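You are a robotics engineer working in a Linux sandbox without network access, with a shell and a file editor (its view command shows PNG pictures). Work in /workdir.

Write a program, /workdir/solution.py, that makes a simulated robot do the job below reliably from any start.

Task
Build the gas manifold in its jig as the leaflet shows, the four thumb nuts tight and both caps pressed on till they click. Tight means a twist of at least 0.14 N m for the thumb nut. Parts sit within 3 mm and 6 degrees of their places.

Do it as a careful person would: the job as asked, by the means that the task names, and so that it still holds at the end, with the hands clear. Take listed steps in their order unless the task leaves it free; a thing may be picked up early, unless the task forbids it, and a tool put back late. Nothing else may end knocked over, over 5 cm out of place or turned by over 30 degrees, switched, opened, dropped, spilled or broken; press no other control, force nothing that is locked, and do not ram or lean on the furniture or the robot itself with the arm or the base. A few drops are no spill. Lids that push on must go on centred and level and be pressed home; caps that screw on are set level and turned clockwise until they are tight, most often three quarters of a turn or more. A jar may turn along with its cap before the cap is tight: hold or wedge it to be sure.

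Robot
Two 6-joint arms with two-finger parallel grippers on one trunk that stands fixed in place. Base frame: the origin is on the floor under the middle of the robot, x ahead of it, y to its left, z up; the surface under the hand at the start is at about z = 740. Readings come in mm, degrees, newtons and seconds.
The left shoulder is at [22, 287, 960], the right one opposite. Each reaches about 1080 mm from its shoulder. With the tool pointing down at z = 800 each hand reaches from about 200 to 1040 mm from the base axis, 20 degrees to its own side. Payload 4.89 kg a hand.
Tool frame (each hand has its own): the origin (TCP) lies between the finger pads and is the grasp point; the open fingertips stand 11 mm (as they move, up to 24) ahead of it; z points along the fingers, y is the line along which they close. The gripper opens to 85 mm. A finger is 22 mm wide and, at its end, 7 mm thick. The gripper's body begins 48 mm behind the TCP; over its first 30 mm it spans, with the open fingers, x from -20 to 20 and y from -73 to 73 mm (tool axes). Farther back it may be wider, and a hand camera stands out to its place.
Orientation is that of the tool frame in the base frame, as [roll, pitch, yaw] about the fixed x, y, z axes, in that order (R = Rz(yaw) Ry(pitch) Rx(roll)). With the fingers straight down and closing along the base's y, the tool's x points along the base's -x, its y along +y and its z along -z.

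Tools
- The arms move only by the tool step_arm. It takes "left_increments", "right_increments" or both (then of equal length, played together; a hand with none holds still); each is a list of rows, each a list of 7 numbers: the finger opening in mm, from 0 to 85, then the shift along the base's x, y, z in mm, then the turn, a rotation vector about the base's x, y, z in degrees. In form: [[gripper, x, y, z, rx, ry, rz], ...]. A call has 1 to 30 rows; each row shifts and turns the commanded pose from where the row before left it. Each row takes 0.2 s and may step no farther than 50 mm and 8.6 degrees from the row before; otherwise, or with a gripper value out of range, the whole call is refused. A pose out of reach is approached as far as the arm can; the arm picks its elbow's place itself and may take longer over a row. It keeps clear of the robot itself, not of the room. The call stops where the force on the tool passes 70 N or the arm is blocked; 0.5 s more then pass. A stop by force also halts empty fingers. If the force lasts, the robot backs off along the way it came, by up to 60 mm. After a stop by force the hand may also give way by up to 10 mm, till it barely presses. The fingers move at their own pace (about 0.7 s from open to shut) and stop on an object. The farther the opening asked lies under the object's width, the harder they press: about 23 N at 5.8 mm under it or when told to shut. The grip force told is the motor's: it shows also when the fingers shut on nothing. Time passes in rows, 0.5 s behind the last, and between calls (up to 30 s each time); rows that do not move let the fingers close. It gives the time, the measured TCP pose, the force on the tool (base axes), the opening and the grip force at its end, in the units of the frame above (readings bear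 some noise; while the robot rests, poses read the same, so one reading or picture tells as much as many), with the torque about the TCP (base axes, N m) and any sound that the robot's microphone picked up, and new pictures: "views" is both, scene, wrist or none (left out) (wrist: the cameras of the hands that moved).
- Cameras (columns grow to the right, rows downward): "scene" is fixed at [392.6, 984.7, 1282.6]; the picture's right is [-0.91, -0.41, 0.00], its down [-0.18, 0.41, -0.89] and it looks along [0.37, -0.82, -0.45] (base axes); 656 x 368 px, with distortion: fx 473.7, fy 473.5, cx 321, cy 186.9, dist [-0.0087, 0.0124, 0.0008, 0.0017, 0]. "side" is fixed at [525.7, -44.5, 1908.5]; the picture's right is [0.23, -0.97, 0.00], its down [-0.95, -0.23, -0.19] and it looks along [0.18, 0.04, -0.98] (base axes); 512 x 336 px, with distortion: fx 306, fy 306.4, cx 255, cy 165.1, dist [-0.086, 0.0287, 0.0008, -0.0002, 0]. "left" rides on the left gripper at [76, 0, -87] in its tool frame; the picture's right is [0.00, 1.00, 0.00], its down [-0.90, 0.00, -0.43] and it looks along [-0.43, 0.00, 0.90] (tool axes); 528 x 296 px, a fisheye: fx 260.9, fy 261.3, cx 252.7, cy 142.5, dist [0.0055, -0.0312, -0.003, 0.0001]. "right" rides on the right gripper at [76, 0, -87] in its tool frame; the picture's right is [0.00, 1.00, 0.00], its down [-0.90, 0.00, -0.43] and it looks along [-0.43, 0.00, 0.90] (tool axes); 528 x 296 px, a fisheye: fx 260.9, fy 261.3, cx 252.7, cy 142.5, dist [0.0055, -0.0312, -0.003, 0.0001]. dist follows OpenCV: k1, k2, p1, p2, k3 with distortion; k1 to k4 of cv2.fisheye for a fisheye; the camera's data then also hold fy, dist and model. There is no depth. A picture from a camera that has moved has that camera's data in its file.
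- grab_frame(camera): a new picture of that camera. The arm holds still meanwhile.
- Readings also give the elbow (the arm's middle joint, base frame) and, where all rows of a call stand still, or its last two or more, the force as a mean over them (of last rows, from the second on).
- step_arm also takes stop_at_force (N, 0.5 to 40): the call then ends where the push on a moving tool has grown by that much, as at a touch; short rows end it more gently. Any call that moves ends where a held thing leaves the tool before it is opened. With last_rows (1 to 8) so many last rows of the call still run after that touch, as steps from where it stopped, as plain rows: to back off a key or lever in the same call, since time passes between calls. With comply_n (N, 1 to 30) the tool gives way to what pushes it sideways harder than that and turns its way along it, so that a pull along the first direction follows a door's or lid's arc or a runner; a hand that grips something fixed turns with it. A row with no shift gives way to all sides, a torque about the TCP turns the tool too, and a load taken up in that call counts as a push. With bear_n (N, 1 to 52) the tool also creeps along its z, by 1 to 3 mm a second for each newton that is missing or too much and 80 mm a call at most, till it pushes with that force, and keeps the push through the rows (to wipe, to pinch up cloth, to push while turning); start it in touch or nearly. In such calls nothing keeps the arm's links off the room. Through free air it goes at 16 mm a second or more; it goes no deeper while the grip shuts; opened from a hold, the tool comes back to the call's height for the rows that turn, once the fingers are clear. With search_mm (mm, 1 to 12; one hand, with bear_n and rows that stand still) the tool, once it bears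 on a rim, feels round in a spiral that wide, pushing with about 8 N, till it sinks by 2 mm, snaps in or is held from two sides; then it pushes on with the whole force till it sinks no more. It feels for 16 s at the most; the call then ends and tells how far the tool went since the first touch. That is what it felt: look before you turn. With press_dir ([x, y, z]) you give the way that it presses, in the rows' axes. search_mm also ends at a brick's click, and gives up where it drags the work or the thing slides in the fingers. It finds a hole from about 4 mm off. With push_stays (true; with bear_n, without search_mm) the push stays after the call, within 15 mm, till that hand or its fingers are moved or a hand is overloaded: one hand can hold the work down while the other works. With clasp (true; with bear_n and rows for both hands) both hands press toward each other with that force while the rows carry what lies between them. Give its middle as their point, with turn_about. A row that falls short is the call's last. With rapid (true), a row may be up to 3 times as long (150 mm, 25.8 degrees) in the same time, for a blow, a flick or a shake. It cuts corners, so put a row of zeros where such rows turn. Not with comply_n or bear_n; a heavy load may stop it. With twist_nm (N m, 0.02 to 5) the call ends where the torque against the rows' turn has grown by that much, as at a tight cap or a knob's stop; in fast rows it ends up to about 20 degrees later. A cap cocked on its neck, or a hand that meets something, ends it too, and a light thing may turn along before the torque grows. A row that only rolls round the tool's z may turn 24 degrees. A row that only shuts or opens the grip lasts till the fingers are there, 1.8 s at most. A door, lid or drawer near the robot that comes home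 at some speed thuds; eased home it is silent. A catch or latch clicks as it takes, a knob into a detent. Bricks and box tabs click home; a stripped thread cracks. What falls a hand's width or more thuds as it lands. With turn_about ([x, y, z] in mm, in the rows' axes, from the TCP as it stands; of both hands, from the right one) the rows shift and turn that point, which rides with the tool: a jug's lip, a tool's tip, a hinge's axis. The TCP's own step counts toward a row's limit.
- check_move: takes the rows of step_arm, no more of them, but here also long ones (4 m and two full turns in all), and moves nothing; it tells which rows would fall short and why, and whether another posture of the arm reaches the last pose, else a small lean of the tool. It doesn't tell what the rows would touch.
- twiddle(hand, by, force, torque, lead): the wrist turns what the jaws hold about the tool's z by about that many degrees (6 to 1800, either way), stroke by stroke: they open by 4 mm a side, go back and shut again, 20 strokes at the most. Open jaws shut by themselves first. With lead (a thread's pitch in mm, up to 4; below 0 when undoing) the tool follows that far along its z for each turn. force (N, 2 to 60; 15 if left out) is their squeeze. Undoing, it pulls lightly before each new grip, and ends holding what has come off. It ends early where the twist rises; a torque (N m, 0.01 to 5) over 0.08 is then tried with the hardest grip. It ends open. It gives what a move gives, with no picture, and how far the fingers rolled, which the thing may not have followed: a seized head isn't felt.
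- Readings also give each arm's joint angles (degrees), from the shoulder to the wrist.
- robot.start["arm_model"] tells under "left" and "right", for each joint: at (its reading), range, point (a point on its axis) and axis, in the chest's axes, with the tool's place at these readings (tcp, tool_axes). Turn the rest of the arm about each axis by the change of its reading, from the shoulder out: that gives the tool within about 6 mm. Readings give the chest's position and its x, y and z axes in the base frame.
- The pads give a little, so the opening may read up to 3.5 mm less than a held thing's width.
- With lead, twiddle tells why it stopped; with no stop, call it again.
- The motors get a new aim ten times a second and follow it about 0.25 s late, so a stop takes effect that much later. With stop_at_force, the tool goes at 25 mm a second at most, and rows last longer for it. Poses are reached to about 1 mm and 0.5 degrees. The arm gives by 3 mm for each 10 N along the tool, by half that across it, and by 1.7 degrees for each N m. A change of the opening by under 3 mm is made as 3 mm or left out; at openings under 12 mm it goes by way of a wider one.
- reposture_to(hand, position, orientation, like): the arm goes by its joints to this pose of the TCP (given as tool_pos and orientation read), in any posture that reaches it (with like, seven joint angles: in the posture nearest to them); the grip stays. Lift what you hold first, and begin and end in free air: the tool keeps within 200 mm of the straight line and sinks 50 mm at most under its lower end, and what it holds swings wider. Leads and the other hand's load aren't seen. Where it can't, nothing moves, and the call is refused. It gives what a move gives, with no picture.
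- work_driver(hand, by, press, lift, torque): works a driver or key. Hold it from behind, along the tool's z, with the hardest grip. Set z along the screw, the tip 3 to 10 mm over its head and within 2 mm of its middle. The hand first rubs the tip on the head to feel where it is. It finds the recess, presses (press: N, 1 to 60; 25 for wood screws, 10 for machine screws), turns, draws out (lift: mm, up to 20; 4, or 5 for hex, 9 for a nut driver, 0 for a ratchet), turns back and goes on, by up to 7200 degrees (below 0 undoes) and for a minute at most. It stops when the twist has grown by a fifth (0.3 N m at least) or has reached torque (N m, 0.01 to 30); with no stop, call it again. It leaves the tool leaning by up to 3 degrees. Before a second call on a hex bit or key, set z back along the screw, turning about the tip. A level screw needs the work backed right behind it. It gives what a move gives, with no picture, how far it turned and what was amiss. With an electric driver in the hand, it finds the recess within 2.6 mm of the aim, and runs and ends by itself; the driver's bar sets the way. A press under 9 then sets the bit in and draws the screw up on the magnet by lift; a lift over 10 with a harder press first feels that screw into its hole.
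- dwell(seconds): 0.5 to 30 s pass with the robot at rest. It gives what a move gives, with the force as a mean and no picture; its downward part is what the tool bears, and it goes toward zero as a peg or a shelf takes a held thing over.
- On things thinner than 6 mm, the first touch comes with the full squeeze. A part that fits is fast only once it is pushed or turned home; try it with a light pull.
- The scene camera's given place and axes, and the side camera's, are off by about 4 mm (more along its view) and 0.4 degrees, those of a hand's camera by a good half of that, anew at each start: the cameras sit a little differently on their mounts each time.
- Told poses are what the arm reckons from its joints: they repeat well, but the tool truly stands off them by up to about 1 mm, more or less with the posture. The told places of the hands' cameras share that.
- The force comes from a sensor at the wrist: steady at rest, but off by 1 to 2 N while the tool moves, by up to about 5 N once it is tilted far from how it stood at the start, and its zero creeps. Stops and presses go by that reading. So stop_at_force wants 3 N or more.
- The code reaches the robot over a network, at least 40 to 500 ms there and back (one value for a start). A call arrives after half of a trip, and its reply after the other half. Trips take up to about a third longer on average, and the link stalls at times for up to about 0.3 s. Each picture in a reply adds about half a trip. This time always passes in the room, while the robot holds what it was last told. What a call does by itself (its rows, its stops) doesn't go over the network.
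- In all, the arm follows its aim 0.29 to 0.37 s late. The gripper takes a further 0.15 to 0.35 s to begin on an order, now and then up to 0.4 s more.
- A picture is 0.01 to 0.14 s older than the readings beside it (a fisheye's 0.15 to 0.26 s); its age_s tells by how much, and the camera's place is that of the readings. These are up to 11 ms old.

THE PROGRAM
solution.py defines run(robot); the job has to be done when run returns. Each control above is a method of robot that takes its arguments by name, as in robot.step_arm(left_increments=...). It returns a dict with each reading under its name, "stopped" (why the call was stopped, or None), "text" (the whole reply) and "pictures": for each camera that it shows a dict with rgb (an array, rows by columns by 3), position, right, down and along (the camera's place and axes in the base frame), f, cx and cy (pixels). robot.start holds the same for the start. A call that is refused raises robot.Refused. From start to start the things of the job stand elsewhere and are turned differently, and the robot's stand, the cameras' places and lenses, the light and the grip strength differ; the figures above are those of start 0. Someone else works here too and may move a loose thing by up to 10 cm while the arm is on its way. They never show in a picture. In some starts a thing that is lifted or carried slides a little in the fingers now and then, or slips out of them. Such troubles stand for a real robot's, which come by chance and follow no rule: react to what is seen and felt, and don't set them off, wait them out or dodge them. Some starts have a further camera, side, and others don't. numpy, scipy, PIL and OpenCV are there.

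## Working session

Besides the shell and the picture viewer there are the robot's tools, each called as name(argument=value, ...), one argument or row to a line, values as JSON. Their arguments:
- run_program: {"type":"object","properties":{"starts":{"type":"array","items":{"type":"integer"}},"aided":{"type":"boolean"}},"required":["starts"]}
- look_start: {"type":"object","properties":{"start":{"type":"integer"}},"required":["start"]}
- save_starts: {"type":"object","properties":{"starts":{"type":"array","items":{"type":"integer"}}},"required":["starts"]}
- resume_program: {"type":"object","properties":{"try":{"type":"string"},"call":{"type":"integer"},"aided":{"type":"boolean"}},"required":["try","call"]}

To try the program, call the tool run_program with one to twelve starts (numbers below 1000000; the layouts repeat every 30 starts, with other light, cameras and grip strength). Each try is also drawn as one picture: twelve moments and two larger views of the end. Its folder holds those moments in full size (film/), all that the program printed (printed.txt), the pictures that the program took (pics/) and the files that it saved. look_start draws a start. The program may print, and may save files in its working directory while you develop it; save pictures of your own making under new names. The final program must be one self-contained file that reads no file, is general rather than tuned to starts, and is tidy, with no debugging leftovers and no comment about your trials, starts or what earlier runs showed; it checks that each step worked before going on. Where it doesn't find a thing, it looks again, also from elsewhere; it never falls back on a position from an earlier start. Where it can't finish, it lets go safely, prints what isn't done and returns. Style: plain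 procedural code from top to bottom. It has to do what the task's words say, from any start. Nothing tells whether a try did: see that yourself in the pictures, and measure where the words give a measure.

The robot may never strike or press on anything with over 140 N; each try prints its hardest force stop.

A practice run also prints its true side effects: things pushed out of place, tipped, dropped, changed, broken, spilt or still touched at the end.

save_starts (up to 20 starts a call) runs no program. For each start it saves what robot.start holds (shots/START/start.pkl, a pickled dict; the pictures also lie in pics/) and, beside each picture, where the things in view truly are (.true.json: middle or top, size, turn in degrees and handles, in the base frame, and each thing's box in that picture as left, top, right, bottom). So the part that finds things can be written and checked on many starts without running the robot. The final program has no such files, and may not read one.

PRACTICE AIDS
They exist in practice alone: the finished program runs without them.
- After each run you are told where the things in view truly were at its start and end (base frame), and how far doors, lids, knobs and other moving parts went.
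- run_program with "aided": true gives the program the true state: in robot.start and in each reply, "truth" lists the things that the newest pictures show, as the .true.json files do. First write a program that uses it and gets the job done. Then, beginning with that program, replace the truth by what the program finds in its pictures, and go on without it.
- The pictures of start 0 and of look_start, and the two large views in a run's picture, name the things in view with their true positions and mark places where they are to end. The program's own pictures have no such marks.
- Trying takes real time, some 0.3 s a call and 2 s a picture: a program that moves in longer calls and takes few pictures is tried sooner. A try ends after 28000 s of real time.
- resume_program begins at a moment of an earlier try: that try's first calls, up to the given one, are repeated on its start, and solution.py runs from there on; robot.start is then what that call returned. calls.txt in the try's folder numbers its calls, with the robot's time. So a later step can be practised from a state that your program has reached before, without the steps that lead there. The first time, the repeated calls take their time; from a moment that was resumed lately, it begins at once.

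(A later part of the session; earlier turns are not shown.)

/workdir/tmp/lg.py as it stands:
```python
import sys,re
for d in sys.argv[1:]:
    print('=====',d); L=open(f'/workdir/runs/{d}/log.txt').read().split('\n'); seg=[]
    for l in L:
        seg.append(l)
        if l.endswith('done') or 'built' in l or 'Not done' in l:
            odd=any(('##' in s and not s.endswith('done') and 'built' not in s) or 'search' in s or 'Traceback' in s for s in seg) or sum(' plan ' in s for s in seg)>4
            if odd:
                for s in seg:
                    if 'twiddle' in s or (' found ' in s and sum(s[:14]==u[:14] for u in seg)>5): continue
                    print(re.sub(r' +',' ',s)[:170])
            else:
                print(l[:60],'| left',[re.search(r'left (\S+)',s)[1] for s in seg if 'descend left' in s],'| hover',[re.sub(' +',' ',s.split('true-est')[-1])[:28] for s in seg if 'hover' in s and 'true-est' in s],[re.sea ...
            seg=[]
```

run_program(
  starts=[2,9,17,22],
  aided=true,
)

```text
start 2: the program ran to its end; ended at 2053 s after 880 calls; force stops 0; side effects: none; picture: runs/024_start2/film.png
truly, at the start (base frame, mm): manifold pipe middle [911.0, 26.0, 773.0], turned -89.0 degrees; stud valve middle [738.0, 302.0, 760.0], turned 75.0 degrees; spigot seal middle [814.0, -265.0, 764.0], turned -90.0 degrees; pipe saddle middle [988.0, -444.0, 752.0], turned -161.0 degrees; stud valve middle [786.0, 496.0, 760.0], turned -155.0 degrees; spigot seal middle [814.0, -305.0, 764.0], turned -90.0 degrees; pipe saddle middle [1038.0, -256.0, 752.0], turned 63.0 degrees; stud valve middle [688.0, 151.0, 760.0], turned -44.0 degrees; spigot seal middle [814.0, -345.0, 764.0], turned -90.0 degrees; pipe saddle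 middle [754.0, -469.0, 752.0], turned 7.0 degrees; stud valve middle [926.0, 291.0, 760.0], turned -53.0 degrees; spigot seal middle [814.0, -385.0, 764.0], turned -90.0 degrees; pipe saddle middle [661.0, -427.0, 752.0], turned -62.0 degrees; thumb nut middle [654.0, -258.0, 749.0], turned 131.0 degrees; thumb nut middle [864.0, -470.0, 749.0], turned -77.0 degrees; thumb nut middle [702.0, -316.0, 749.0], turned -140.0 degrees
truly, at the end (base frame, mm): manifold pipe middle [912.0, 26.0, 773.0], turned -89.0 degrees; stud valve middle [820.0, -39.0, 771.0], turned 31.0 degrees; spigot seal middle [809.0, -27.0, 785.0], turned -76.0 degrees; pipe saddle middle [988.0, -444.0, 752.0], turned -161.0 degrees; stud valve middle [798.0, 50.0, 772.0], turned -91.0 degrees; spigot seal middle [805.0, 50.0, 780.0], turned -61.0 degrees; pipe saddle middle [1038.0, -256.0, 752.0], turned 63.0 degrees; stud valve middle [797.0, -100.0, 772.0], turned -90.0 degrees; spigot seal middle [801.0, -168.0, 754.0], turned -28.0 degrees; pipe saddle middle [754.0, -469.0, 752.0], turned 7.0 degrees; stud valve middle [798.0, 126.0, 772.0], turned -90.0 degrees; spigot seal middle [805.0, 125.0, 780.0], turned 15.0 degrees; pipe saddle middle [661.0, -427.0, 752.0], turned -62.0 degrees; thumb nut middle [654.0, -258.0, 749.0], turned 131.0 degrees; thumb nut middle [864.0, -470.0, 749.0], turned -77.0 degrees; thumb nut middle [702.0, -316.0, 749.0], turned -140.0 degrees
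132 (RuntimeError('the valve slipped out of the fingers'),)
219 (RuntimeError('the valve slipped out of the fingers'),)
605 (RuntimeError("the fingers didn't get hold of the valve"),)
799 (RuntimeError('the valve slipped out of the fingers'),)
1104 (RuntimeError('the seal slipped out of the fingers'),)
1259 (RuntimeError("the seal doesn't sit right"),)
1529 (RuntimeError("the fingers didn't get hold of the seal"),)
1572 (RuntimeError("the fingers didn't get hold of the seal"),)
1592 (RuntimeError("the fingers didn't get hold of the seal"),)
1610 (RuntimeError("the fingers didn't get hold of the seal"),)
1640 (RuntimeError("the fingers didn't get hold of the seal"),)
1665 (RuntimeError("the fingers didn't get hold of the seal"),)
1689 (RuntimeError("the fingers didn't get hold of the seal"),)
1747 (RuntimeError("the fingers didn't get hold of the seal"),)
1897 (RuntimeError("the fingers didn't get hold of the seal"),)
1987 (RuntimeError("the fingers didn't get hold of the seal"),)
2044 (RuntimeError("the fingers didn't get hold of the seal"),)
2053 ('Not done: seal, seal, pipe, saddle, saddle, saddle, saddle, nut, nut, nut, nut, test point cap, inlet cap',)
sim 2053 s, real 3077 s, cpu 524, pics 236

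start 9: the program ran to its end; ended at 2066 s after 1198 calls; force stops 0; side effects: mf inlet cap on the floor; picture: runs/024_start9/film.png
truly, at the start (base frame, mm): manifold pipe middle [912.0, 170.0, 773.0], turned -89.0 degrees; stud valve middle [720.0, 528.0, 760.0], turned -167.0 degrees; spigot seal middle [814.0, -115.0, 764.0], turned -90.0 degrees; pipe saddle middle [681.0, 7.0, 752.0], turned 116.0 degrees; stud valve middle [793.0, 441.0, 760.0], turned -6.0 degrees; spigot seal middle [814.0, -155.0, 764.0], turned -90.0 degrees; pipe saddle middle [964.0, -178.0, 752.0], turned -120.0 degrees; stud valve middle [960.0, 550.0, 760.0], turned -132.0 degrees; spigot seal middle [814.0, -195.0, 764.0], turned -90.0 degrees; pipe saddle middle [978.0, -102.0, 752.0], turned -87.0 degrees; stud valve middle [682.0, 316.0, 760.0], turned -174.0 degrees; spigot seal middle [814.0, -235.0, 764.0], turned -90.0 degrees; pipe saddle middle [705.0, -113.0, 752.0], turned 75.0 degrees; thumb nut middle [1003.0, 45.0, 749.0], turned 34.0 degrees; thumb nut middle [982.0, -17.0, 749.0], turned -35.0 degrees; thumb nut middle [851.0, -158.0, 757.0], turned 101.0 degrees
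truly, at the end (base frame, mm): manifold pipe middle [805.0, 150.0, 807.0], turned -90.0 degrees; stud valve middle [797.0, 200.0, 772.0], turned -90.0 degrees; pipe saddle middle [804.0, 50.0, 790.0], turned 90.0 degrees; stud valve middle [797.0, 50.0, 772.0], turned -90.0 degrees; pipe saddle middle [805.0, 200.0, 790.0], turned -90.0 degrees; stud valve middle [798.0, 125.0, 772.0], turned -90.0 degrees; pipe saddle middle [805.0, 126.0, 790.0], turned -90.0 degrees; stud valve middle [797.0, 275.0, 772.0], turned -90.0 degrees; pipe saddle middle [805.0, 274.0, 790.0], turned 90.0 degrees; thumb nut middle [824.0, 275.0, 802.0], turned 94.0 degrees; thumb nut middle [824.0, 49.0, 802.0], turned 177.0 degrees; thumb nut middle [824.0, 200.0, 802.0], turned -150.0 degrees; thumb nut middle [825.0, 125.0, 802.0], turned -116.0 degrees; inlet dust cap middle [1269.0, 58.0, 13.0], turned 130.0 degrees; test point cap middle [805.0, 308.0, 813.0], turned -15.0 degrees
122 (RuntimeError('the valve slipped out of the fingers'),)
164 (RuntimeError("the fingers didn't get hold of the valve"),)
566 (RuntimeError('the seal slipped out of the fingers'),)
723 (RuntimeError('the pipe slipped out of the fingers'),)
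1004 (RuntimeError('the saddle slipped out of the fingers'),)
1105 (RuntimeError('the saddle slipped out of the fingers'),)
1251 (RuntimeError('the saddle slipped out of the fingers'),)
1622 (RuntimeError('the test point cap slipped out of the fingers'),)
1708 (RuntimeError('the inlet cap slipped out of the fingers'),)
2066 ('Not done: inlet cap',)
sim 2066 s, real 3035 s, cpu 163, pics 257

start 17: the program ran to its end; ended at 968 s after 518 calls; force stops 0; side effects: none; picture: runs/024_start17/film.png
truly, at the start (base frame, mm): manifold pipe middle [963.0, -60.0, 773.0], turned -89.0 degrees; stud valve middle [734.0, 298.0, 760.0], turned 65.0 degrees; spigot seal middle [814.0, -265.0, 764.0], turned -90.0 degrees; pipe saddle middle [654.0, 85.0, 752.0], turned -55.0 degrees; stud valve middle [746.0, 420.0, 760.0], turned 55.0 degrees; spigot seal middle [814.0, -305.0, 764.0], turned -90.0 degrees; pipe saddle middle [772.0, -445.0, 752.0], turned -108.0 degrees; stud valve middle [699.0, 193.0, 760.0], turned -66.0 degrees; spigot seal middle [814.0, -345.0, 764.0], turned -90.0 degrees; pipe saddle middle [1024.0, -311.0, 752.0], turned -169.0 degrees; stud valve middle [899.0, 394.0, 760.0], turned -142.0 degrees; spigot seal middle [814.0, -385.0, 764.0], turned -90.0 degrees; pipe saddle middle [673.0, -355.0, 752.0], turned 169.0 degrees; thumb nut middle [744.0, -399.0, 749.0], turned -73.0 degrees; thumb nut middle [667.0, -189.0, 749.0], turned 161.0 degrees; thumb nut middle [882.0, -190.0, 749.0], turned -135.0 degrees
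truly, at the end (base frame, mm): manifold pipe middle [963.0, -60.0, 773.0], turned -89.0 degrees; stud valve middle [798.0, -100.0, 772.0], turned -90.0 degrees; spigot seal middle [805.0, 125.0, 780.0], turned 130.0 degrees; pipe saddle middle [654.0, 85.0, 752.0], turned -55.0 degrees; stud valve middle [797.0, -25.0, 772.0], turned -90.0 degrees; spigot seal middle [805.0, 50.0, 780.0], turned -74.0 degrees; pipe saddle middle [772.0, -445.0, 752.0], turned -108.0 degrees; stud valve middle [798.0, 125.0, 772.0], turned -90.0 degrees; spigot seal middle [804.0, -25.0, 780.0], turned 28.0 degrees; pipe saddle middle [1024.0, -311.0, 752.0], turned -169.0 degrees; stud valve middle [797.0, 50.0, 772.0], turned -90.0 degrees; pipe saddle middle [673.0, -355.0, 752.0], turned 169.0 degrees; thumb nut middle [744.0, -399.0, 749.0], turned -73.0 degrees; thumb nut middle [667.0, -189.0, 749.0], turned 161.0 degrees; thumb nut middle [882.0, -190.0, 749.0], turned -135.0 degrees; thumb nut middle [1014.0, -402.0, 749.0], turned -115.0 degrees
309 (RuntimeError('the seal slipped out of the fingers'),)
393 (RuntimeError('the seal slipped out of the fingers'),)
968 ('Not done: seal, pipe, saddle, saddle, saddle, saddle, nut, nut, nut, nut, test point cap, inlet cap',)
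sim 968 s, real 1434 s, cpu 97, pics 172

start 22: the program ran to its end; ended at 1362 s after 694 calls; force stops 0; side effects: none; picture: runs/024_start22/film.png
truly, at the start (base frame, mm): manifold pipe middle [930.0, 49.0, 773.0], turned -90.0 degrees; stud valve middle [990.0, 148.0, 760.0], turned -5.0 degrees; pipe saddle middle [671.0, -117.0, 752.0], turned 145.0 degrees; stud valve middle [736.0, 383.0, 760.0], turned -61.0 degrees; pipe saddle middle [701.0, 60.0, 752.0], turned -136.0 degrees; stud valve middle [843.0, 500.0, 760.0], turned -14.0 degrees; pipe saddle middle [693.0, -444.0, 752.0], turned -43.0 degrees; stud valve middle [872.0, 319.0, 760.0], turned 138.0 degrees; pipe saddle middle [804.0, -176.0, 752.0], turned -109.0 degrees; thumb nut middle [951.0, -198.0, 749.0], turned -94.0 degrees; thumb nut middle [688.0, -366.0, 749.0], turned -151.0 degrees; thumb nut middle [947.0, -303.0, 749.0], turned 19.0 degrees; thumb nut middle [723.0, -236.0, 749.0], turned 131.0 degrees; inlet dust cap middle [1003.0, 479.0, 749.0], turned -90.0 degrees; test point cap middle [655.0, 237.0, 748.0], turned -35.0 degrees
truly, at the end (base frame, mm): manifold pipe middle [930.0, 49.0, 773.0], turned -90.0 degrees; stud valve middle [797.0, 100.0, 772.0], turned -90.0 degrees; spigot seal middle [805.0, 26.0, 780.0], turned 64.0 degrees; pipe saddle middle [671.0, -117.0, 752.0], turned 145.0 degrees; stud valve middle [797.0, -50.0, 772.0], turned -90.0 degrees; pipe saddle middle [701.0, 60.0, 752.0], turned -136.0 degrees; stud valve middle [797.0, 25.0, 772.0], turned -90.0 degrees; spigot seal middle [805.0, 174.0, 780.0], turned -89.0 degrees; pipe saddle middle [693.0, -444.0, 752.0], turned -43.0 degrees; stud valve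 middle [798.0, 174.0, 772.0], turned -90.0 degrees; spigot seal middle [805.0, 101.0, 780.0], turned -75.0 degrees; pipe saddle middle [804.0, -176.0, 752.0], turned -109.0 degrees; thumb nut middle [951.0, -198.0, 749.0], turned -94.0 degrees; thumb nut middle [688.0, -366.0, 749.0], turned -151.0 degrees; thumb nut middle [947.0, -303.0, 749.0], turned 19.0 degrees; thumb nut middle [723.0, -236.0, 749.0], turned 131.0 degrees
132 (RuntimeError('the valve slipped out of the fingers'),)
188 (RuntimeError('the valve slipped out of the fingers'),)
441 (RuntimeError("the fingers didn't get hold of the valve"),)
686 (RuntimeError("the fingers didn't get hold of the valve"),)
763 (RuntimeError('the valve slipped out of the fingers'),)
912 (RuntimeError('the seal slipped out of the fingers'),)
994 (RuntimeError('the seal slipped out of the fingers'),)
1362 ('Not done: seal, pipe, saddle, saddle, saddle, saddle, nut, nut, nut, nut, test point cap, inlet cap',)
sim 1362 s, real 1929 s, cpu 164, pics 194
```

```bash
cd /workdir; cat tmp/rt_*.j.txt | cut -c1-170; tail -qn1 tmp/rt_*.t.txt; for s in 17 22; do python tmp/lg.py 024_start$s | cut -c1-190; done
```

```text
0 rest 1 [829. 112.] [24. -0.] x [-0.  0.] z [-0.4  0.9] FAIL KeyError('test point cap')  cpu 0
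0 rest 2 [854.  87.] [ 49. -25.] x [ 0. -1.] z [-0. -0.] ok rR2(24,24) R1(45,45) R0(22,46) D(0,0) cpu 15
0 rest 2 [852. -44.] [  47. -156.] x [-0.1 -1. ] z [-0.  0.] ok rR2(0,0) R1(45,45) R0(22,46) D(0,0) cpu 15
5 rest 0 [782. -17.] [ -24. -180.] x [-0.7  0.7] z [0. 0.] FAIL KeyError('test point cap')  cpu 0
5 rest 1 [839.  82.] [ 34. -80.] x [0. 0.] z [0.6 0.8] FAIL KeyError('test point cap')  cpu 0
12 rest 2 [854.  94.] [ 49. -19.] x [ 0.3 -0.9] z [-0. -0.] ok rR2(0,0) R1(45,45) R0(33,35) D(0,0) cpu 16
test point cap j {0: '5/6', 1: '4/6', 2: '6/6'}
0 rest 1 [829. 112.] [24. -0.] x [-0.  0.] z [-0.4  0.9] FAIL KeyError('inlet cap')  cpu 0
5 rest 0 [839.  82.] [ 34. -80.] x [0.6 0.8] z [ 0. -0.] FAIL KeyError('inlet cap')  cpu 0
5 rest 0 [776.  84.] [-29. -78.] x [ 0.3 -1. ] z [-0. -0.] FAIL KeyError('inlet cap')  cpu 0
12 rest 2 [849. 103.] [ 44. -10.] x [-0.9  0.3] z [0. 0.] FAIL KeyError('inlet cap')  cpu 0
inlet cap j {0: '4/6', 1: '5/6', 2: '5/6'}
0 rest 2 [829. 112.] [24. -0.] x [-0.4  0.9] z [0. 0.] FAIL KeyError('nut')  cpu 0
nut j {0: '6/6', 1: '6/6', 2: '5/6', 3: '6/6'}
0 rest 3 [849. 126.] [45. 13.] x [-0.9 -0.5] z [-0.  0.] ok rR2(12,12) R1(0,44) R0(51,45) D(20,20) cpu 8
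5 rest 3 [752. 174.] [-53.  12.] x [-1.   0.1] z [0. 0.] ok rR2(0,0) R1(35,9) R0(51,65) D(0,0) cpu 38
12 rest 3 [751. 173.] [-55.  60.] x [-0.9 -0.5] z [-0.  0.] ok rR2(12,12) R1(35,9) R0(51,45) D(0,0) cpu 19
saddle j {0: '6/6', 1: '6/6', 2: '6/6', 3: '6/6'}
5 rest 0 [756. 108.] [-49. -54.] x [-0.8  0.5] z [0. 0.] FAIL KeyError('seal')  cpu 0
12 rest 0 [763. 254.] [-42. 141.] x [ 0.6 -0.8] z [-0. -0.] FAIL KeyError('seal')  cpu 0
seal j {0: '4/6', 1: '6/6'}
valve j {0: '6/6', 1: '6/6', 2: '6/6'}
test point cap t {0: '4/4', 1: '4/4', 2: '4/4'}
inlet cap t {0: '4/4', 1: '4/4', 2: '4/4'}
nut t {0: '4/4', 1: '4/4', 2: '4/4', 3: '4/4'}
pipe t {0: '6/6', 1: '5/6', 2: '4/6'}
saddle t {0: '6/6', 1: '6/6', 2: '5/6', 3: '5/6'}
seal t {0: '4/4', 1: '4/4'}
valve t {0: '4/4', 1: '4/4', 2: '4/4'}
===== 024_start17
[145 c72 p26] ## valve at 112 mm: done | left ['-0.2', '-0.7'] | hover [' [-0.6 0.7 0.4] tilt 0'] []  
[189 c101 p30] ## valve at 38 mm: done | left ['-0.1', '-1.0'] | hover [' [-0.9 0.4 -0. ] tilt 0'] []  
[232 c126 p34] ## valve at -38 mm: done | left ['0.1', '1.6'] | hover [' [-0.7 0.2 0.9] tilt 0'] []  
[278 c155 p38] ## valve at -112 mm: done | left ['-0.0', '-0.8'] | hover [' [0.8 0.2 0.9] tilt 0'] []  
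[278 c155 p38] plan direct 2.0 seal [ 813. -346. 764.] tilt 0 s0.80 true-est [0.5 0.6 0. ] tilt 0 | r [ 813. -343. 785.] tilt 8 cam 0.1 yaw -75 -> r [802. 123. 801.] tilt
[292 c161 p40] found seal [ 814. -346. 764.] tilt 0 s0.87 true-est [-0. 1.2 0. ] tilt 0 shown 1.00
[292 c161 p40] plan direct 2.6 seal [ 814. -346. 764.] tilt 0 s0.87 true-est [-0. 1.2 0. ] tilt 0 | r [ 813. -343. 785.] tilt 8 cam 0.1 yaw -75 -> r [802. 123. 801.] tilt
[302 c166 p40] descend left -0.1 lateral [0.3 0.4]
[304 c167 p40] grasp opening 14.1
[308 c169 p40] DROP seal [ 8. -262.1 49.9]
[309 c170 p40] ## the seal slipped out of the fingers
[311 c171 p40] search seal 0 [ 812.5 -250.3 787.9]
[322 c177 p43] found seal [ 872. -316. 750.] tilt 0 s0.81 true-est [0. 0.1 0. ] tilt 0 shown 1.00
[322 c177 p43] plan direct 2.6 seal [ 814. -265. 764.] tilt 0 s0.83 true-est [-0.5 0.5 0. ] tilt 0 | r [ 817. -266. 785.] tilt 8 cam 0.1 yaw 165 -> r [802. 123. 801.] til
[329 c181 p45] found seal [ 812. -266. 764.] tilt 0 s0.87 true-est [1.5 0.7 0. ] tilt 0 shown 1.00
[329 c181 p45] plan direct 3.2 seal [ 812. -266. 764.] tilt 0 s0.87 true-est [1.5 0.7 0. ] tilt 0 | r [ 815. -266. 785.] tilt 8 cam 0.1 yaw 165 -> r [802. 123. 801.] tilt
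[343 c189 p45] descend left 0.5 lateral [-0.8 -0.3]
[344 c190 p45] grasp opening 12.8
[353 c194 p46] hover jig [ 0.7 0.6 -0.3] seal [804. 124. 801.] tilt 0 s0.87 true-est [-1.1 0.2 1.6] tilt 5
[364 c201 p46] descend left 2.5 lateral [ 0.6 -0.1]
[369 c205 p47] seated True seal [805. 124. 780.] tilt 0 s0.87 true-est [0.4 0.9 0. ] tilt 0
[369 c205 p47] ## seal at 112 mm: done
[369 c205 p47] plan direct 2.6 seal [ 814. -385. 764.] tilt 0 s0.81 true-est [0.1 0.2 0. ] tilt 0 | r [ 805. -388. 784.] tilt 8 cam 0.1 yaw 15 -> r [796. 49. 800.] tilt 8
[376 c209 p49] found seal [ 815. -385. 764.] tilt 0 s0.87 true-est [-0.8 -0.2 0. ] tilt 0 shown 1.00
[376 c209 p49] plan direct 2.3 seal [ 815. -385. 764.] tilt 0 s0.87 true-est [-0.8 -0.2 0. ] tilt 0 | r [ 815. -385. 785.] tilt 0 cam -0.0 yaw 15 -> r [805. 49. 801.] til
[385 c213 p49] descend left -0.4 lateral [-0.1 -0.1]
[386 c214 p49] grasp opening 13.4
[392 c216 p49] DROP seal [ 1.9 -25.4 74.3]
[393 c217 p49] ## the seal slipped out of the fingers
[395 c218 p49] search seal 0 [806.4 -14.1 812.1]
[408 c224 p52] search seal 1 None
[451 c250 p64] things 19 True
[451 c250 p64] plan direct 2.8 seal [ 814. -305. 764.] tilt 0 s0.86 true-est [0.2 0.4 0.1] tilt 0 | r [ 814. -305. 785.] tilt 0 cam 0.0 yaw 0 -> r [805. 49. 801.] tilt 0 
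[465 c254 p66] found seal [ 814. -305. 764.] tilt 0 s0.86 true-est [-0.3 0.4 0. ] tilt 0 shown 1.00
[465 c254 p66] plan direct 1.8 seal [ 814. -305. 764.] tilt 0 s0.86 true-est [-0.3 0.4 0. ] tilt 0 | r [ 814. -305. 785.] tilt 0 cam 0.0 yaw -0 -> r [805. 49. 801.] tilt 
[478 c262 p66] descend left 0.0 lateral [0. 0.6]
[480 c263 p66] grasp opening 14.4
[487 c267 p67] hover jig [ 0.3 1. -0.4] seal [804. 49. 804.] tilt 0 s0.86 true-est [-0.4 0.2 0.3] tilt 9
[498 c274 p67] descend left 2.0 lateral [0.6 0.2]
[503 c278 p68] seated True seal [805. 49. 780.] tilt 0 s0.86 true-est [0.4 0.9 0. ] tilt 0
[503 c278 p68] ## seal at 38 mm: done
[503 c278 p68] plan direct 4.1 seal [ 873. -317. 750.] tilt 0 s0.81 true-est [-0.5 0.5 0. ] tilt 0 | r [ 873. -317. 773.] tilt 0 cam -0.0 yaw -45 -> r [805. -26. 803.] ti
[510 c282 p70] found seal [ 874. -318. 747.] tilt 16 s0.83 true-est [-1.6 1.8 3.2] tilt 0 shown 1.00
[510 c282 p70] plan: none for seal ['seal [ 803. -121. 754.] tilt 0 s0.76 true-est [-0.4 -2. 4. ] tilt 136', 'seal [ 874. -318. 747.] tilt 16 s0.83 true-est [-1.6 1.8 3.2
[510 c282 p70] search seal 0 [ 872.5 -316.5 748. ]
[522 c288 p73] plan: none for seal ['seal [ 803. -121. 754.] tilt 0 s0.76 true-est [-0.4 -2. 4. ] tilt 136', 'seal [ 874. -318. 747.] tilt 16 s0.83 true-est [-1.6 1.8 3.2
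[522 c288 p73] search seal 1 None
[564 c314 p85] things 19 True
[564 c314 p85] plan direct 4.1 seal [ 871. -317. 750.] tilt 0 s0.82 true-est [0.8 0.8 0. ] tilt 0 | r [ 871. -317. 773.] tilt 0 cam -0.0 yaw -45 -> r [805. -26. 803.] til
[577 c318 p87] found seal [ 874. -318. 746.] tilt 15 s0.84 true-est [-1.8 1.7 3.6] tilt 0 shown 1.00
[577 c318 p87] plan: none for seal ['seal [ 803. -123. 757.] tilt 57 s0.68 true-est [-0.2 -0.3 0.5] tilt 136', 'seal [ 874. -318. 746.] tilt 15 s0.84 true-est [-1.8 1.7 3
[577 c318 p87] search seal 0 [ 871.2 -316.8 748. ]
[589 c324 p90] plan: none for seal ['seal [ 803. -123. 757.] tilt 57 s0.68 true-est [-0.2 -0.3 0.5] tilt 136', 'seal [ 874. -318. 746.] tilt 15 s0.84 true-est [-1.8 1.7 3
[589 c324 p90] search seal 1 None
[632 c350 p102] things 19 True
[632 c350 p102] plan direct 4.1 seal [ 873. -317. 750.] tilt 0 s0.80 true-est [-0.7 0.9 -0. ] tilt 0 | r [ 873. -317. 773.] tilt 0 cam 0.0 yaw -30 -> r [805. -26. 803.] t
[646 c354 p104] found seal [ 873. -317. 750.] tilt 0 s0.85 true-est [-1.3 0.8 0. ] tilt 0 shown 1.00
[646 c354 p104] plan direct 3.1 seal [ 873. -317. 750.] tilt 0 s0.85 true-est [-1.3 0.8 0. ] tilt 0 | r [ 873. -317. 773.] tilt 0 cam 0.0 yaw -30 -> r [805. -26. 803.] ti
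[659 c362 p104] descend left -0.7 lateral [-0.7 0.3]
[661 c363 p104] grasp opening 14.1
[668 c367 p105] hover jig [ 0.2 1.3 -0.4] seal [804. -26. 801.] tilt 0 s0.85 true-est [-1. 0.1 0.5] tilt 6
[679 c374 p105] descend left 0.2 lateral [ 0.3 -0.6]
[684 c378 p106] seated True seal [805. -26. 780.] tilt 0 s0.85 true-est [-0.5 0.9 0. ] tilt 0
[684 c378 p106] ## seal at -38 mm: done
[684 c378 p106] plan: none for seal ['seal [ 803. -122. 754.] tilt 0 s0.77 true-est [-0.2 -1.5 4. ] tilt 136']
[684 c378 p106] search seal 0 None
[697 c384 p109] found seal [ 802. -121. 754.] tilt 0 s0.73 true-est [ 0.5 -2.1 3.9] tilt 136 shown 1.00
[697 c384 p109] plan: none for seal ['seal [ 802. -121. 754.] tilt 0 s0.73 true-est [ 0.5 -2.1 3.9] tilt 136']
[697 c384 p109] search seal 1 None
[741 c410 p121] things 19 True
[741 c410 p121] plan: none for seal ['seal [ 803. -121. 754.] tilt 0 s0.80 true-est [ 0.3 -1.6 4. ] tilt 136']
[741 c410 p121] search seal 2 None
[762 c416 p124] found seal [ 803. -121. 754.] tilt 0 s0.75 true-est [ 0.5 -2.1 3.9] tilt 136 shown 1.00
[762 c416 p124] plan: none for seal ['seal [ 803. -121. 754.] tilt 0 s0.75 true-est [ 0.5 -2.1 3.9] tilt 136']
[762 c416 p124] search seal 3 None
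[804 c442 p136] things 19 True
[804 c442 p136] plan: none for seal ['seal [ 803. -121. 754.] tilt 0 s0.70 true-est [-0.3 -2.4 4. ] tilt 136']
[804 c442 p136] search seal 4 None
[824 c448 p139] found seal [ 803. -121. 754.] tilt 0 s0.74 true-est [ 0.3 -1.9 3.9] tilt 136 shown 1.00
[824 c448 p139] plan: none for seal ['seal [ 803. -121. 754.] tilt 0 s0.74 true-est [ 0.3 -1.9 3.9] tilt 136']
[824 c448 p139] search seal 5 None
[864 c467 p148] plan: none for seal []
[864 c467 p148] search seal 6 None
[902 c492 p160] things 19 True
[902 c492 p160] plan: none for seal ['seal [ 803. -121. 754.] tilt 0 s0.73 true-est [ 0.3 -2.2 4. ] tilt 136']
[902 c492 p160] search seal 7 None
[923 c498 p163] found seal [ 803. -121. 754.] tilt 0 s0.75 true-est [ 0.2 -2.2 3.9] tilt 136 shown 1.00
[923 c498 p163] plan: none for seal ['seal [ 803. -121. 754.] tilt 0 s0.75 true-est [ 0.2 -2.2 3.9] tilt 136']
[923 c498 p163] search seal 8 None
[968 c518 p172] ## Not done: seal, pipe, saddle, saddle, saddle, saddle, nut, nut, nut, nut, test point cap, inlet cap
===== 024_start22
[91 c47 p22] jig [805.4 62.6 740. ] [(array([-2. , 1.5, 1. ]), array([0. , 0. , 0.3])), (array([0.9, 1.1, 0.4]), array([ 0.4, 0.1, -0.5]))]
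[91 c47 p22] things 19 True
[91 c47 p22] plan direct 1.0 valve [737. 384. 760.] tilt 0 s0.84 true-est [-0.8 -1.5 0.1] tilt 0 | l [743. 388. 775.] tilt 0 cam -0.0 yaw 29 -> l [805. 175. 787.] tilt 0 
[112 c51 p24] found valve [737. 384. 760.] tilt 0 s0.86 true-est [-1. -1.2 0.5] tilt 0 shown 1.00
[112 c51 p24] plan direct 0.0 valve [737. 384. 760.] tilt 0 s0.86 true-est [-1. -1.2 0.5] tilt 0 | l [744. 388. 774.] tilt 0 cam -0.0 yaw 29 -> l [805. 175. 787.] tilt 0 
[124 c58 p24] descend left 0.4 lateral [-0.1 0.2]
[126 c59 p24] grasp opening 23.9
[130 c61 p24] DROP valve [-10. 120.5 82.9]
[132 c62 p24] ## the valve slipped out of the fingers
[133 c63 p24] search valve 0 [802.8 184.1 802.8]
[146 c69 p27] found valve [818. 224. 795.] tilt 162 s0.63 true-est [-2.1 0.7 7.2] tilt 13 shown 1.00
[146 c69 p27] plan direct 5.7 valve [843. 501. 760.] tilt 0 s0.82 true-est [ 0.5 -0.9 0.1] tilt 0 | l [841. 494. 774.] tilt 40 cam 0.6 yaw 77 -> l [791. 175. 786.] tilt 4
[168 c74 p29] found valve [844. 501. 760.] tilt 0 s0.82 true-est [-0.7 -1.1 0. ] tilt 0 shown 1.00
[168 c74 p29] plan direct 4.8 valve [844. 501. 760.] tilt 0 s0.82 true-est [-0.7 -1.1 0. ] tilt 0 | l [842. 494. 774.] tilt 40 cam 0.6 yaw 77 -> l [791. 175. 786.] tilt 4
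[182 c82 p29] descend left -0.8 lateral [-0.1 -0.6]
[184 c83 p29] grasp opening 23.9
[188 c85 p29] step_arm stopped in row 12 (left hand): the held thing left the tool; the commanded {}
[188 c85 p29] ## the valve slipped out of the fingers
[190 c86 p29] search valve 0 [817.8 283.1 824. ]
[203 c92 p32] found valve [803. 276. 752.] tilt 90 s0.75 true-est [0.1 1.1 1.8] tilt 90 shown 0.90
[203 c92 p32] plan relay 9.0 valve [872. 320. 760.] tilt 0 s0.78 true-est [ 1.1 -2.6 0.1] tilt 0 | l [867. 314. 775.] tilt 0 cam -0.0 yaw 48 -> l [694. 164. 775.] tilt 0 
[211 c96 p34] found valve [874. 318. 760.] tilt 0 s0.83 true-est [-0.8 -0.8 0.3] tilt 0 shown 0.97
[211 c96 p34] plan relay 8.2 valve [874. 318. 760.] tilt 0 s0.83 true-est [-0.8 -0.8 0.3] tilt 0 | l [869. 312. 774.] tilt 0 cam -0.0 yaw 54 -> l [694. 164. 775.] tilt 0 
[225 c104 p34] descend left 0.4 lateral [0.2 0.4]
[226 c105 p34] grasp opening 23.9
[239 c111 p34] descend left -0.2 lateral [-0.1 0.3]
[242 c113 p34] plan direct 5.7 valve [694. 157. 760.] tilt 0 s0.83 | r [694. 150. 774.] tilt 40 cam 0.6 yaw 90 -> r [791. 175. 786.] tilt 40 cam 0.6 yaw -0
[254 c119 p36] found valve [693. 158. 760.] tilt 0 s0.82 true-est [-0.3 -1. 0.3] tilt 0 shown 1.00
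[254 c119 p36] plan direct 4.8 valve [693. 158. 760.] tilt 0 s0.82 true-est [-0.3 -1. 0.3] tilt 0 | r [693. 151. 774.] tilt 40 cam 0.6 yaw 90 -> r [791. 175. 786.] tilt 4
[268 c127 p36] descend left -0.4 lateral [ 0.8 -0. ]
[269 c128 p36] grasp opening 23.9
[277 c132 p37] hover jig [ 0.7 0.1 -0.4] valve [798. 176. 788.] tilt 0 s0.82 true-est [-0.8 -0.6 0.5] tilt 1
[288 c139 p37] descend left 0.1 lateral [-0. -0.2]
[294 c144 p38] seated True valve [798. 175. 772.] tilt 0 s0.82 true-est [ 0.1 -0.1 0. ] tilt 0
[294 c144 p38] ## valve at 112 mm: done
[383 c194 p44] ## valve at 38 mm: done | left ['-0.7', '0.2', '-0.2', '-0.7'] | hover [' [-0.5 -0.1 0.3] tilt 0'] []  relay
[383 c194 p44] plan relay 30.5 valve [803. 276. 752.] tilt 90 s0.75 true-est [0.1 1.1 1.8] tilt 90 | l [824. 294. 765.] tilt 0 cam -0.0 yaw -120 -> l [687. 184. 765.] til
[393 c199 p46] found valve [800. 282. 760.] tilt 0 s0.79 true-est [ 2.7 -4.6 -5.9] tilt 90 shown 1.00
[393 c199 p46] plan relay 5.6 valve [800. 282. 760.] tilt 0 s0.79 true-est [ 2.7 -4.6 -5.9] tilt 90 | l [814. 290. 772.] tilt 30 cam -0.5 yaw 32 -> l [701. 149. 772.] til
[405 c205 p48] found valve [802. 277. 752.] tilt 90 s0.74 true-est [ 0.8 -0.1 2. ] tilt 90 shown 1.00
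[405 c205 p48] plan relay 30.4 valve [802. 277. 752.] tilt 90 s0.74 true-est [ 0.8 -0.1 2. ] tilt 90 | l [823. 295. 765.] tilt 0 cam -0.0 yaw -120 -> l [687. 184. 765.] t
[417 c210 p50] found valve [800. 282. 760.] tilt 0 s0.79 true-est [ 2.6 -4.7 -5.8] tilt 90 shown 1.00
[417 c210 p50] plan relay 5.6 valve [800. 282. 760.] tilt 0 s0.79 true-est [ 2.6 -4.7 -5.8] tilt 90 | l [814. 290. 772.] tilt 30 cam -0.5 yaw 32 -> l [701. 149. 772.] til
[440 c221 p50] descend left 5.7 lateral [ 0.7 -0.6]
[441 c222 p50] ## the fingers didn't get hold of the valve
[443 c223 p50] plan relay 6.5 valve [800. 282. 760.] tilt 0 s0.79 true-est [ 2.6 -4.7 -5.8] tilt 90 | l [814. 290. 772.] tilt 30 cam 0.5 yaw -148 -> l [694. 173. 772.] ti
[456 c229 p52] found valve [802. 277. 752.] tilt 90 s0.73 true-est [ 0.3 -0.5 2. ] tilt 90 shown 1.00
[456 c229 p52] plan relay 30.3 valve [802. 277. 752.] tilt 90 s0.73 true-est [ 0.3 -0.5 2. ] tilt 90 | l [821. 292. 765.] tilt 12 cam 0.2 yaw 60 -> l [699. 138. 765.] til
[472 c235 p54] found valve [802. 277. 752.] tilt 90 s0.78 true-est [-0.2 -1. 2.3] tilt 90 shown 1.00
[472 c235 p54] plan relay 29.9 valve [802. 277. 752.] tilt 90 s0.78 true-est [-0.2 -1. 2.3] tilt 90 | l [822. 293. 764.] tilt 12 cam 0.2 yaw 60 -> l [688. 181. 764.] tilt
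[486 c243 p54] descend left 0.5 lateral [-0.1 -0.6]
[489 c244 p54] grasp opening 36.4
[498 c249 p54] descend left 13.9 lateral [ 0.2 -1.1]
[501 c251 p54] plan relay 11.3 valve [693. 157. 752.] tilt 90 s0.78 | l [720. 164. 765.] tilt 24 cam -0.4 yaw -0 -> l [694. 165. 793.] tilt 44 cam 0.7 yaw -30
[510 c256 p56] found test point cap [647. 232. 749.] tilt 0 s0.84 true-est [-0.7 -1. -0.5] tilt 0 shown 1.00
[510 c256 p56] found valve [681. 207. 752.] tilt 90 s0.84 true-est [-0.6 -0.4 0.1] tilt 90 shown 0.98
[510 c256 p56] plan relay 11.7 valve [681. 207. 752.] tilt 90 s0.84 true-est [-0.6 -0.4 0.1] tilt 90 | l [707. 215. 765.] tilt 24 cam -0.4 yaw 32 -> l [694. 155. 793.] ti
[518 c261 p58] found valve [681. 207. 752.] tilt 90 s0.85 true-est [-0.5 -0.3 0.2] tilt 90 shown 0.99
[518 c261 p58] plan relay 10.7 valve [681. 207. 752.] tilt 90 s0.85 true-est [-0.5 -0.3 0.2] tilt 90 | l [707. 215. 765.] tilt 24 cam -0.4 yaw 32 -> l [694. 155. 793.] ti
[526 c265 p58] descend left -0.6 lateral [0.5 0. ]
[528 c266 p58] grasp opening 43.6
[544 c276 p58] descend left 0.8 lateral [-0.1 0.1]
[546 c278 p58] plan direct 1.1 valve [692. 163. 760.] tilt 0 s0.85 | l [696. 156. 775.] tilt 0 cam -0.0 yaw -60 -> l [805. 25. 787.] tilt 0 cam -0.0 yaw -0
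[555 c283 p60] found valve [691. 162. 760.] tilt 0 s0.86 true-est [-1.1 0.4 0.3] tilt 0 shown 1.00
[555 c283 p60] plan direct 0.1 valve [691. 162. 760.] tilt 0 s0.86 true-est [-1.1 0.4 0.3] tilt 0 | l [695. 155. 774.] tilt 0 cam -0.0 yaw -60 -> l [805. 25. 787.] tilt 0
[568 c291 p60] descend left -0.1 lateral [-0.7 0. ]
[570 c292 p60] grasp opening 23.9
[576 c296 p61] hover jig [-1. 0.4 0.6] valve [798. 25. 787.] tilt 0 s0.86 true-est [-1.2 -0.3 0.3] tilt 0
[581 c299 p61] descend left 1.8 lateral [ 0.8 -0.3]
[586 c303 p62] seated True valve [798. 25. 772.] tilt 0 s0.86 true-est [ 0.1 -0.1 0. ] tilt 0
[586 c303 p62] ## valve at -38 mm: done
[586 c303 p62] plan: none for valve ['valve [818. 224. 795.] tilt 162 s0.63 true-est [-2.1 0.7 7.2] tilt 13']
[586 c303 p62] search valve 0 None
[625 c329 p74] things 19 True
[625 c329 p74] plan direct 3.2 valve [816. 227. 801.] tilt 17 s0.65 true-est [-0.2 -1.7 1.5] tilt 13 | l [819. 223. 821.] tilt 17 cam 0.2 yaw 0 -> l [805. -50. 792.] tilt
[652 c334 p76] found valve [823. 226. 793.] tilt 0 s0.74 true-est [-6.5 -0.6 8.7] tilt 13 shown 0.93
[652 c334 p76] plan relay 7.6 valve [823. 226. 793.] tilt 0 s0.74 true-est [-6.5 -0.6 8.7] tilt 13 | l [838. 226. 812.] tilt 20 cam -0.3 yaw 3 -> l [700. -50. 778.] tilt 
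[659 c338 p78] found valve [818. 225. 793.] tilt 0 s0.75 true-est [-1.9 0.3 8.9] tilt 13 shown 1.00
[659 c338 p78] plan relay 14.5 valve [818. 225. 793.] tilt 0 s0.75 true-est [-1.9 0.3 8.9] tilt 13 | l [825. 238. 820.] tilt 66 cam -0.9 yaw 91 -> l [698. 158. 793.] tilt
[670 c343 p80] found valve [834. 220. 793.] tilt 0 s0.68 true-est [-17.8 5. 9. ] tilt 13 shown 0.90
[670 c343 p80] plan relay 13.6 valve [834. 220. 793.] tilt 0 s0.68 true-est [-17.8 5. 9. ] tilt 13 | l [827. 234. 820.] tilt 66 cam -0.9 yaw 86 -> l [698. 162. 793.] tilt
[684 c351 p80] descend left 5.4 lateral [-0.1 -0.1]
[686 c352 p80] ## the fingers didn't get hold of the valve
[687 c353 p80] plan relay 14.5 valve [834. 220. 793.] tilt 0 s0.68 true-est [-17.8 5. 9. ] tilt 13 | l [826. 207. 820.] tilt 66 cam -0.9 yaw -94 -> l [698. 158. 793.] til
[702 c359 p82] found valve [817. 230. 793.] tilt 0 s0.71 true-est [-2.7 -4.7 8. ] tilt 13 shown 0.96
[702 c359 p82] plan relay 14.6 valve [817. 230. 793.] tilt 0 s0.71 true-est [-2.7 -4.7 8. ] tilt 13 | l [822. 244. 820.] tilt 66 cam -0.9 yaw 100 -> l [698. 158. 793.] ti
[719 c365 p84] found valve [816. 221. 793.] tilt 0 s0.69 true-est [-2.1 4. 7.9] tilt 13 shown 0.89
[719 c365 p84] plan relay 14.8 valve [816. 221. 793.] tilt 0 s0.69 true-est [-2.1 4. 7.9] tilt 13 | l [823. 208. 820.] tilt 66 cam -0.9 yaw -91 -> l [698. 162. 793.] tilt
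[736 c371 p86] found valve [817. 230. 793.] tilt 0 s0.71 true-est [-2.7 -4.6 8. ] tilt 13 shown 0.97
[736 c371 p86] plan relay 14.6 valve [817. 230. 793.] tilt 0 s0.71 true-est [-2.7 -4.6 8. ] tilt 13 | l [822. 244. 820.] tilt 66 cam -0.9 yaw 100 -> l [698. 158. 793.] ti
[759 c379 p86] descend left 2.1 lateral [0.4 0.6]
[762 c380 p86] grasp opening 3.6
[763 c381 p86] step_arm stopped in row 4 (left hand): the held thing left the tool; the commanded p {}
[763 c381 p86] ## the valve slipped out of the fingers
[765 c382 p86] search valve 0 [824.8 230.2 802.1]
[777 c388 p89] found valve [789. 196. 793.] tilt 44 s0.58 true-est [11.3 9.1 3.7] tilt 16 shown 0.75
[777 c388 p89] plan relay 8.3 valve [789. 196. 793.] tilt 44 s0.58 true-est [11.3 9.1 3.7] tilt 16 | l [785. 201. 816.] tilt 26 cam 0.4 yaw 30 -> l [700. -50. 778.] tilt 
[794 c392 p91] found valve [803. 206. 794.] tilt 18 s0.66 true-est [-3.5 -1.1 3.3] tilt 16 shown 0.85
[794 c392 p91] plan direct 3.2 valve [803. 206. 794.] tilt 18 s0.66 true-est [-3.5 -1.1 3.3] tilt 16 | l [798. 205. 811.] tilt 5 cam 0.0 yaw -153 -> l [798. -50. 790.] ti
[806 c397 p93] found valve [801. 203. 797.] tilt 16 s0.67 true-est [-0.7 1.7 -0.4] tilt 16 shown 0.66
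[806 c397 p93] plan direct 3.8 valve [801. 203. 797.] tilt 16 s0.67 true-est [-0.7 1.7 -0.4] tilt 16 | l [805. 210. 812.] tilt 16 cam 0.1 yaw 28 -> l [805. -50. 787.] til
[818 c402 p95] found valve [801. 206. 796.] tilt 16 s0.73 true-est [-1. -0.9 0.5] tilt 16 shown 0.92
[818 c402 p95] plan direct 1.2 valve [801. 206. 796.] tilt 16 s0.73 true-est [-1. -0.9 0.5] tilt 16 | l [803. 209. 813.] tilt 16 cam 0.2 yaw 26 -> l [805. -50. 787.] tilt
[829 c407 p95] descend left 0.4 lateral [ 0.2 -0.8]
[831 c408 p95] grasp opening 23.9
[837 c412 p96] hover jig [-1.2 0.4 0.9] valve [799. -50. 787.] tilt 0 s0.73 true-est [-0.8 -0.3 -0.1] tilt 1
[843 c416 p96] descend left -0.7 lateral [ 0.6 -0.4]
[848 c420 p97] seated True valve [798. -50. 772.] tilt 0 s0.73 true-est [-0.9 -0.1 0. ] tilt 0
[848 c420 p97] ## valve at -112 mm: done
[890 c443 p101] ## seal at 112 mm: done | left ['0.1', '2.8'] | hover [' [-0.9 -0.8 1.4] tilt 9'] []  
[890 c443 p101] plan direct 3.2 seal [ 814. -255. 764.] tilt 0 s0.86 true-est [-0.5 -0.3 0. ] tilt 0 | r [ 812. -255. 785.] tilt 8 cam 0.1 yaw -0 -> r [803. 99. 801.] til
[896 c447 p103] found seal [ 815. -255. 764.] tilt 0 s0.88 true-est [-0.9 -0.3 0.1] tilt 0 shown 1.00
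[896 c447 p103] plan direct 2.2 seal [ 815. -255. 764.] tilt 0 s0.88 true-est [-0.9 -0.3 0.1] tilt 0 | r [ 812. -255. 785.] tilt 8 cam 0.1 yaw -0 -> r [803. 99. 801.] til
[905 c451 p103] descend left 0.1 lateral [-0.2 0.2]
[906 c452 p103] grasp opening 14.4
[910 c454 p103] DROP seal [ 5.8 -171.7 64.4]
[912 c455 p103] ## the seal slipped out of the fingers
[914 c456 p103] search seal 0 [ 811.1 -108.8 802.3]
[926 c462 p106] found seal [ 845. -176. 742.] tilt 0 s0.90 true-est [-0.2 -0.5 -0.1] tilt 0 shown 1.00
[926 c462 p106] plan direct 3.2 seal [ 815. -334. 764.] tilt 0 s0.87 true-est [-0.6 -0.5 0. ] tilt 0 | r [ 812. -334. 785.] tilt 8 cam 0.1 yaw 0 -> r [803. 99. 801.] tilt
[934 c466 p108] found seal [ 815. -335. 764.] tilt 0 s0.90 true-est [-0.8 -0.4 0. ] tilt 0 shown 1.00
[934 c466 p108] plan direct 2.2 seal [ 815. -335. 764.] tilt 0 s0.90 true-est [-0.8 -0.4 0. ] tilt 0 | r [ 812. -335. 785.] tilt 8 cam 0.1 yaw 0 -> r [803. 99. 801.] tilt
[944 c471 p108] descend left -0.1 lateral [-0.1 0.2]
[945 c472 p108] grasp opening 14.0
[953 c476 p109] hover jig [ 0.5 0.6 -0.5] seal [806. 100. 801.] tilt 0 s0.90 true-est [-1. -0.2 -0.3] tilt 0
[963 c483 p109] descend left 3.3 lateral [-0.1 0.4]
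[968 c487 p110] seated True seal [805. 100. 780.] tilt 0 s0.90 true-est [-0.4 0.9 0. ] tilt 0
[968 c487 p110] ## seal at 38 mm: done
[968 c487 p110] plan direct 2.8 seal [ 815. -215. 764.] tilt 0 s0.87 true-est [-0.7 0.2 0. ] tilt 0 | r [ 815. -215. 785.] tilt 0 cam 0.0 yaw 0 -> r [805. 25. 801.] tilt 
[974 c491 p112] found seal [ 815. -215. 764.] tilt 0 s0.89 true-est [-0.9 -0.3 0. ] tilt 0 shown 1.00
[974 c491 p112] plan direct 1.9 seal [ 815. -215. 764.] tilt 0 s0.89 true-est [-0.9 -0.3 0. ] tilt 0 | r [ 815. -215. 785.] tilt 0 cam 0.0 yaw 0 -> r [805. 25. 801.] tilt
[987 c499 p112] descend left -0.0 lateral [0.6 0.1]
[988 c500 p112] grasp opening 14.4
[992 c502 p112] DROP seal [ 3.7 -129.7 74.2]
[994 c503 p112] ## the seal slipped out of the fingers
[995 c504 p112] search seal 0 [809.1 -67.5 812. ]
[1008 c510 p115] found seal [ 814. -145. 754.] tilt 0 s0.85 true-est [-0.6 -0.9 0. ] tilt 180 shown 1.00
[1008 c510 p115] plan direct 4.1 seal [ 814. -145. 754.] tilt 0 s0.85 true-est [-0.6 -0.9 0. ] tilt 180 | r [ 814. -145. 777.] tilt 0 cam -0.0 yaw 45 -> r [805. 25. 803.]
[1014 c514 p117] found seal [ 814. -145. 754.] tilt 0 s0.87 true-est [-1.3 -1.1 0.1] tilt 180 shown 1.00
[1014 c514 p117] plan direct 3.1 seal [ 814. -145. 754.] tilt 0 s0.87 true-est [-1.3 -1.1 0.1] tilt 180 | r [ 814. -145. 777.] tilt 0 cam -0.0 yaw 45 -> r [805. 25. 803.]
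[1027 c522 p117] descend left 0.0 lateral [-0.6 0.8]
[1028 c523 p117] grasp opening 14.4
[1034 c527 p118] hover jig [-0.3 0.7 -0.2] seal [805. 25. 801.] tilt 0 s0.87 true-est [-0.3 -0.8 1.6] tilt 170
[1040 c530 p118] descend left -0.0 lateral [0.2 0.3]
[1044 c534 p119] seated True seal [805. 25. 780.] tilt 0 s0.87 true-est [-0.4 0.9 0. ] tilt 180
[1044 c534 p119] ## seal at -38 mm: done
[1044 c534 p119] plan: none for seal ['seal [ 845. -176. 742.] tilt 0 s0.90 true-est [-0.2 -0.5 -0.1] tilt 0']
[1044 c534 p119] search seal 0 None
[1086 c560 p131] things 19 True
[1086 c560 p131] plan: none for seal ['seal [ 845. -176. 742.] tilt 0 s0.89 true-est [-0.3 -0.2 0.1] tilt 0']
[1086 c560 p131] search seal 1 None
[1134 c586 p143] things 19 True
[1134 c586 p143] plan: none for seal ['seal [ 845. -176. 742.] tilt 0 s0.90 true-est [-0.4 -0.3 0. ] tilt 0']
[1134 c586 p143] search seal 2 None
[1156 c592 p146] found seal [ 845. -176. 742.] tilt 0 s0.90 true-est [-0.4 -0.3 -0. ] tilt 0 shown 1.00
[1156 c592 p146] plan: none for seal ['seal [ 845. -176. 742.] tilt 0 s0.90 true-est [-0.4 -0.3 -0. ] tilt 0']
[1156 c592 p146] search seal 3 None
[1198 c618 p158] things 19 True
[1198 c618 p158] plan: none for seal ['seal [ 846. -176. 742.] tilt 0 s0.88 true-est [-0.5 -0.3 0. ] tilt 0']
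[1198 c618 p158] search seal 4 None
[1220 c624 p161] found seal [ 845. -176. 742.] tilt 0 s0.90 true-est [-0.4 -0.3 -0. ] tilt 0 shown 1.00
[1220 c624 p161] plan: none for seal ['seal [ 845. -176. 742.] tilt 0 s0.90 true-est [-0.4 -0.3 -0. ] tilt 0']
[1220 c624 p161] search seal 5 None
[1260 c643 p170] plan: none for seal ['seal [ 845. -176. 742.] tilt 0 s0.90 true-est [-0.4 -0.3 -0. ] tilt 0']
[1260 c643 p170] search seal 6 None
[1298 c668 p182] things 19 True
[1298 c668 p182] plan: none for seal ['seal [ 845. -176. 742.] tilt 0 s0.85 true-est [-0.5 -0.1 0. ] tilt 0']
[1298 c668 p182] search seal 7 None
[1317 c674 p185] found seal [ 845. -175. 742.] tilt 0 s0.91 true-est [-0.4 -0.5 -0. ] tilt 0 shown 1.00
[1317 c674 p185] plan: none for seal ['seal [ 845. -175. 742.] tilt 0 s0.91 true-est [-0.4 -0.5 -0. ] tilt 0']
[1317 c674 p185] search seal 8 None
[1362 c694 p194] ## Not done: seal, pipe, saddle, saddle, saddle, saddle, nut, nut, nut, nut, test point cap, inlet cap
```

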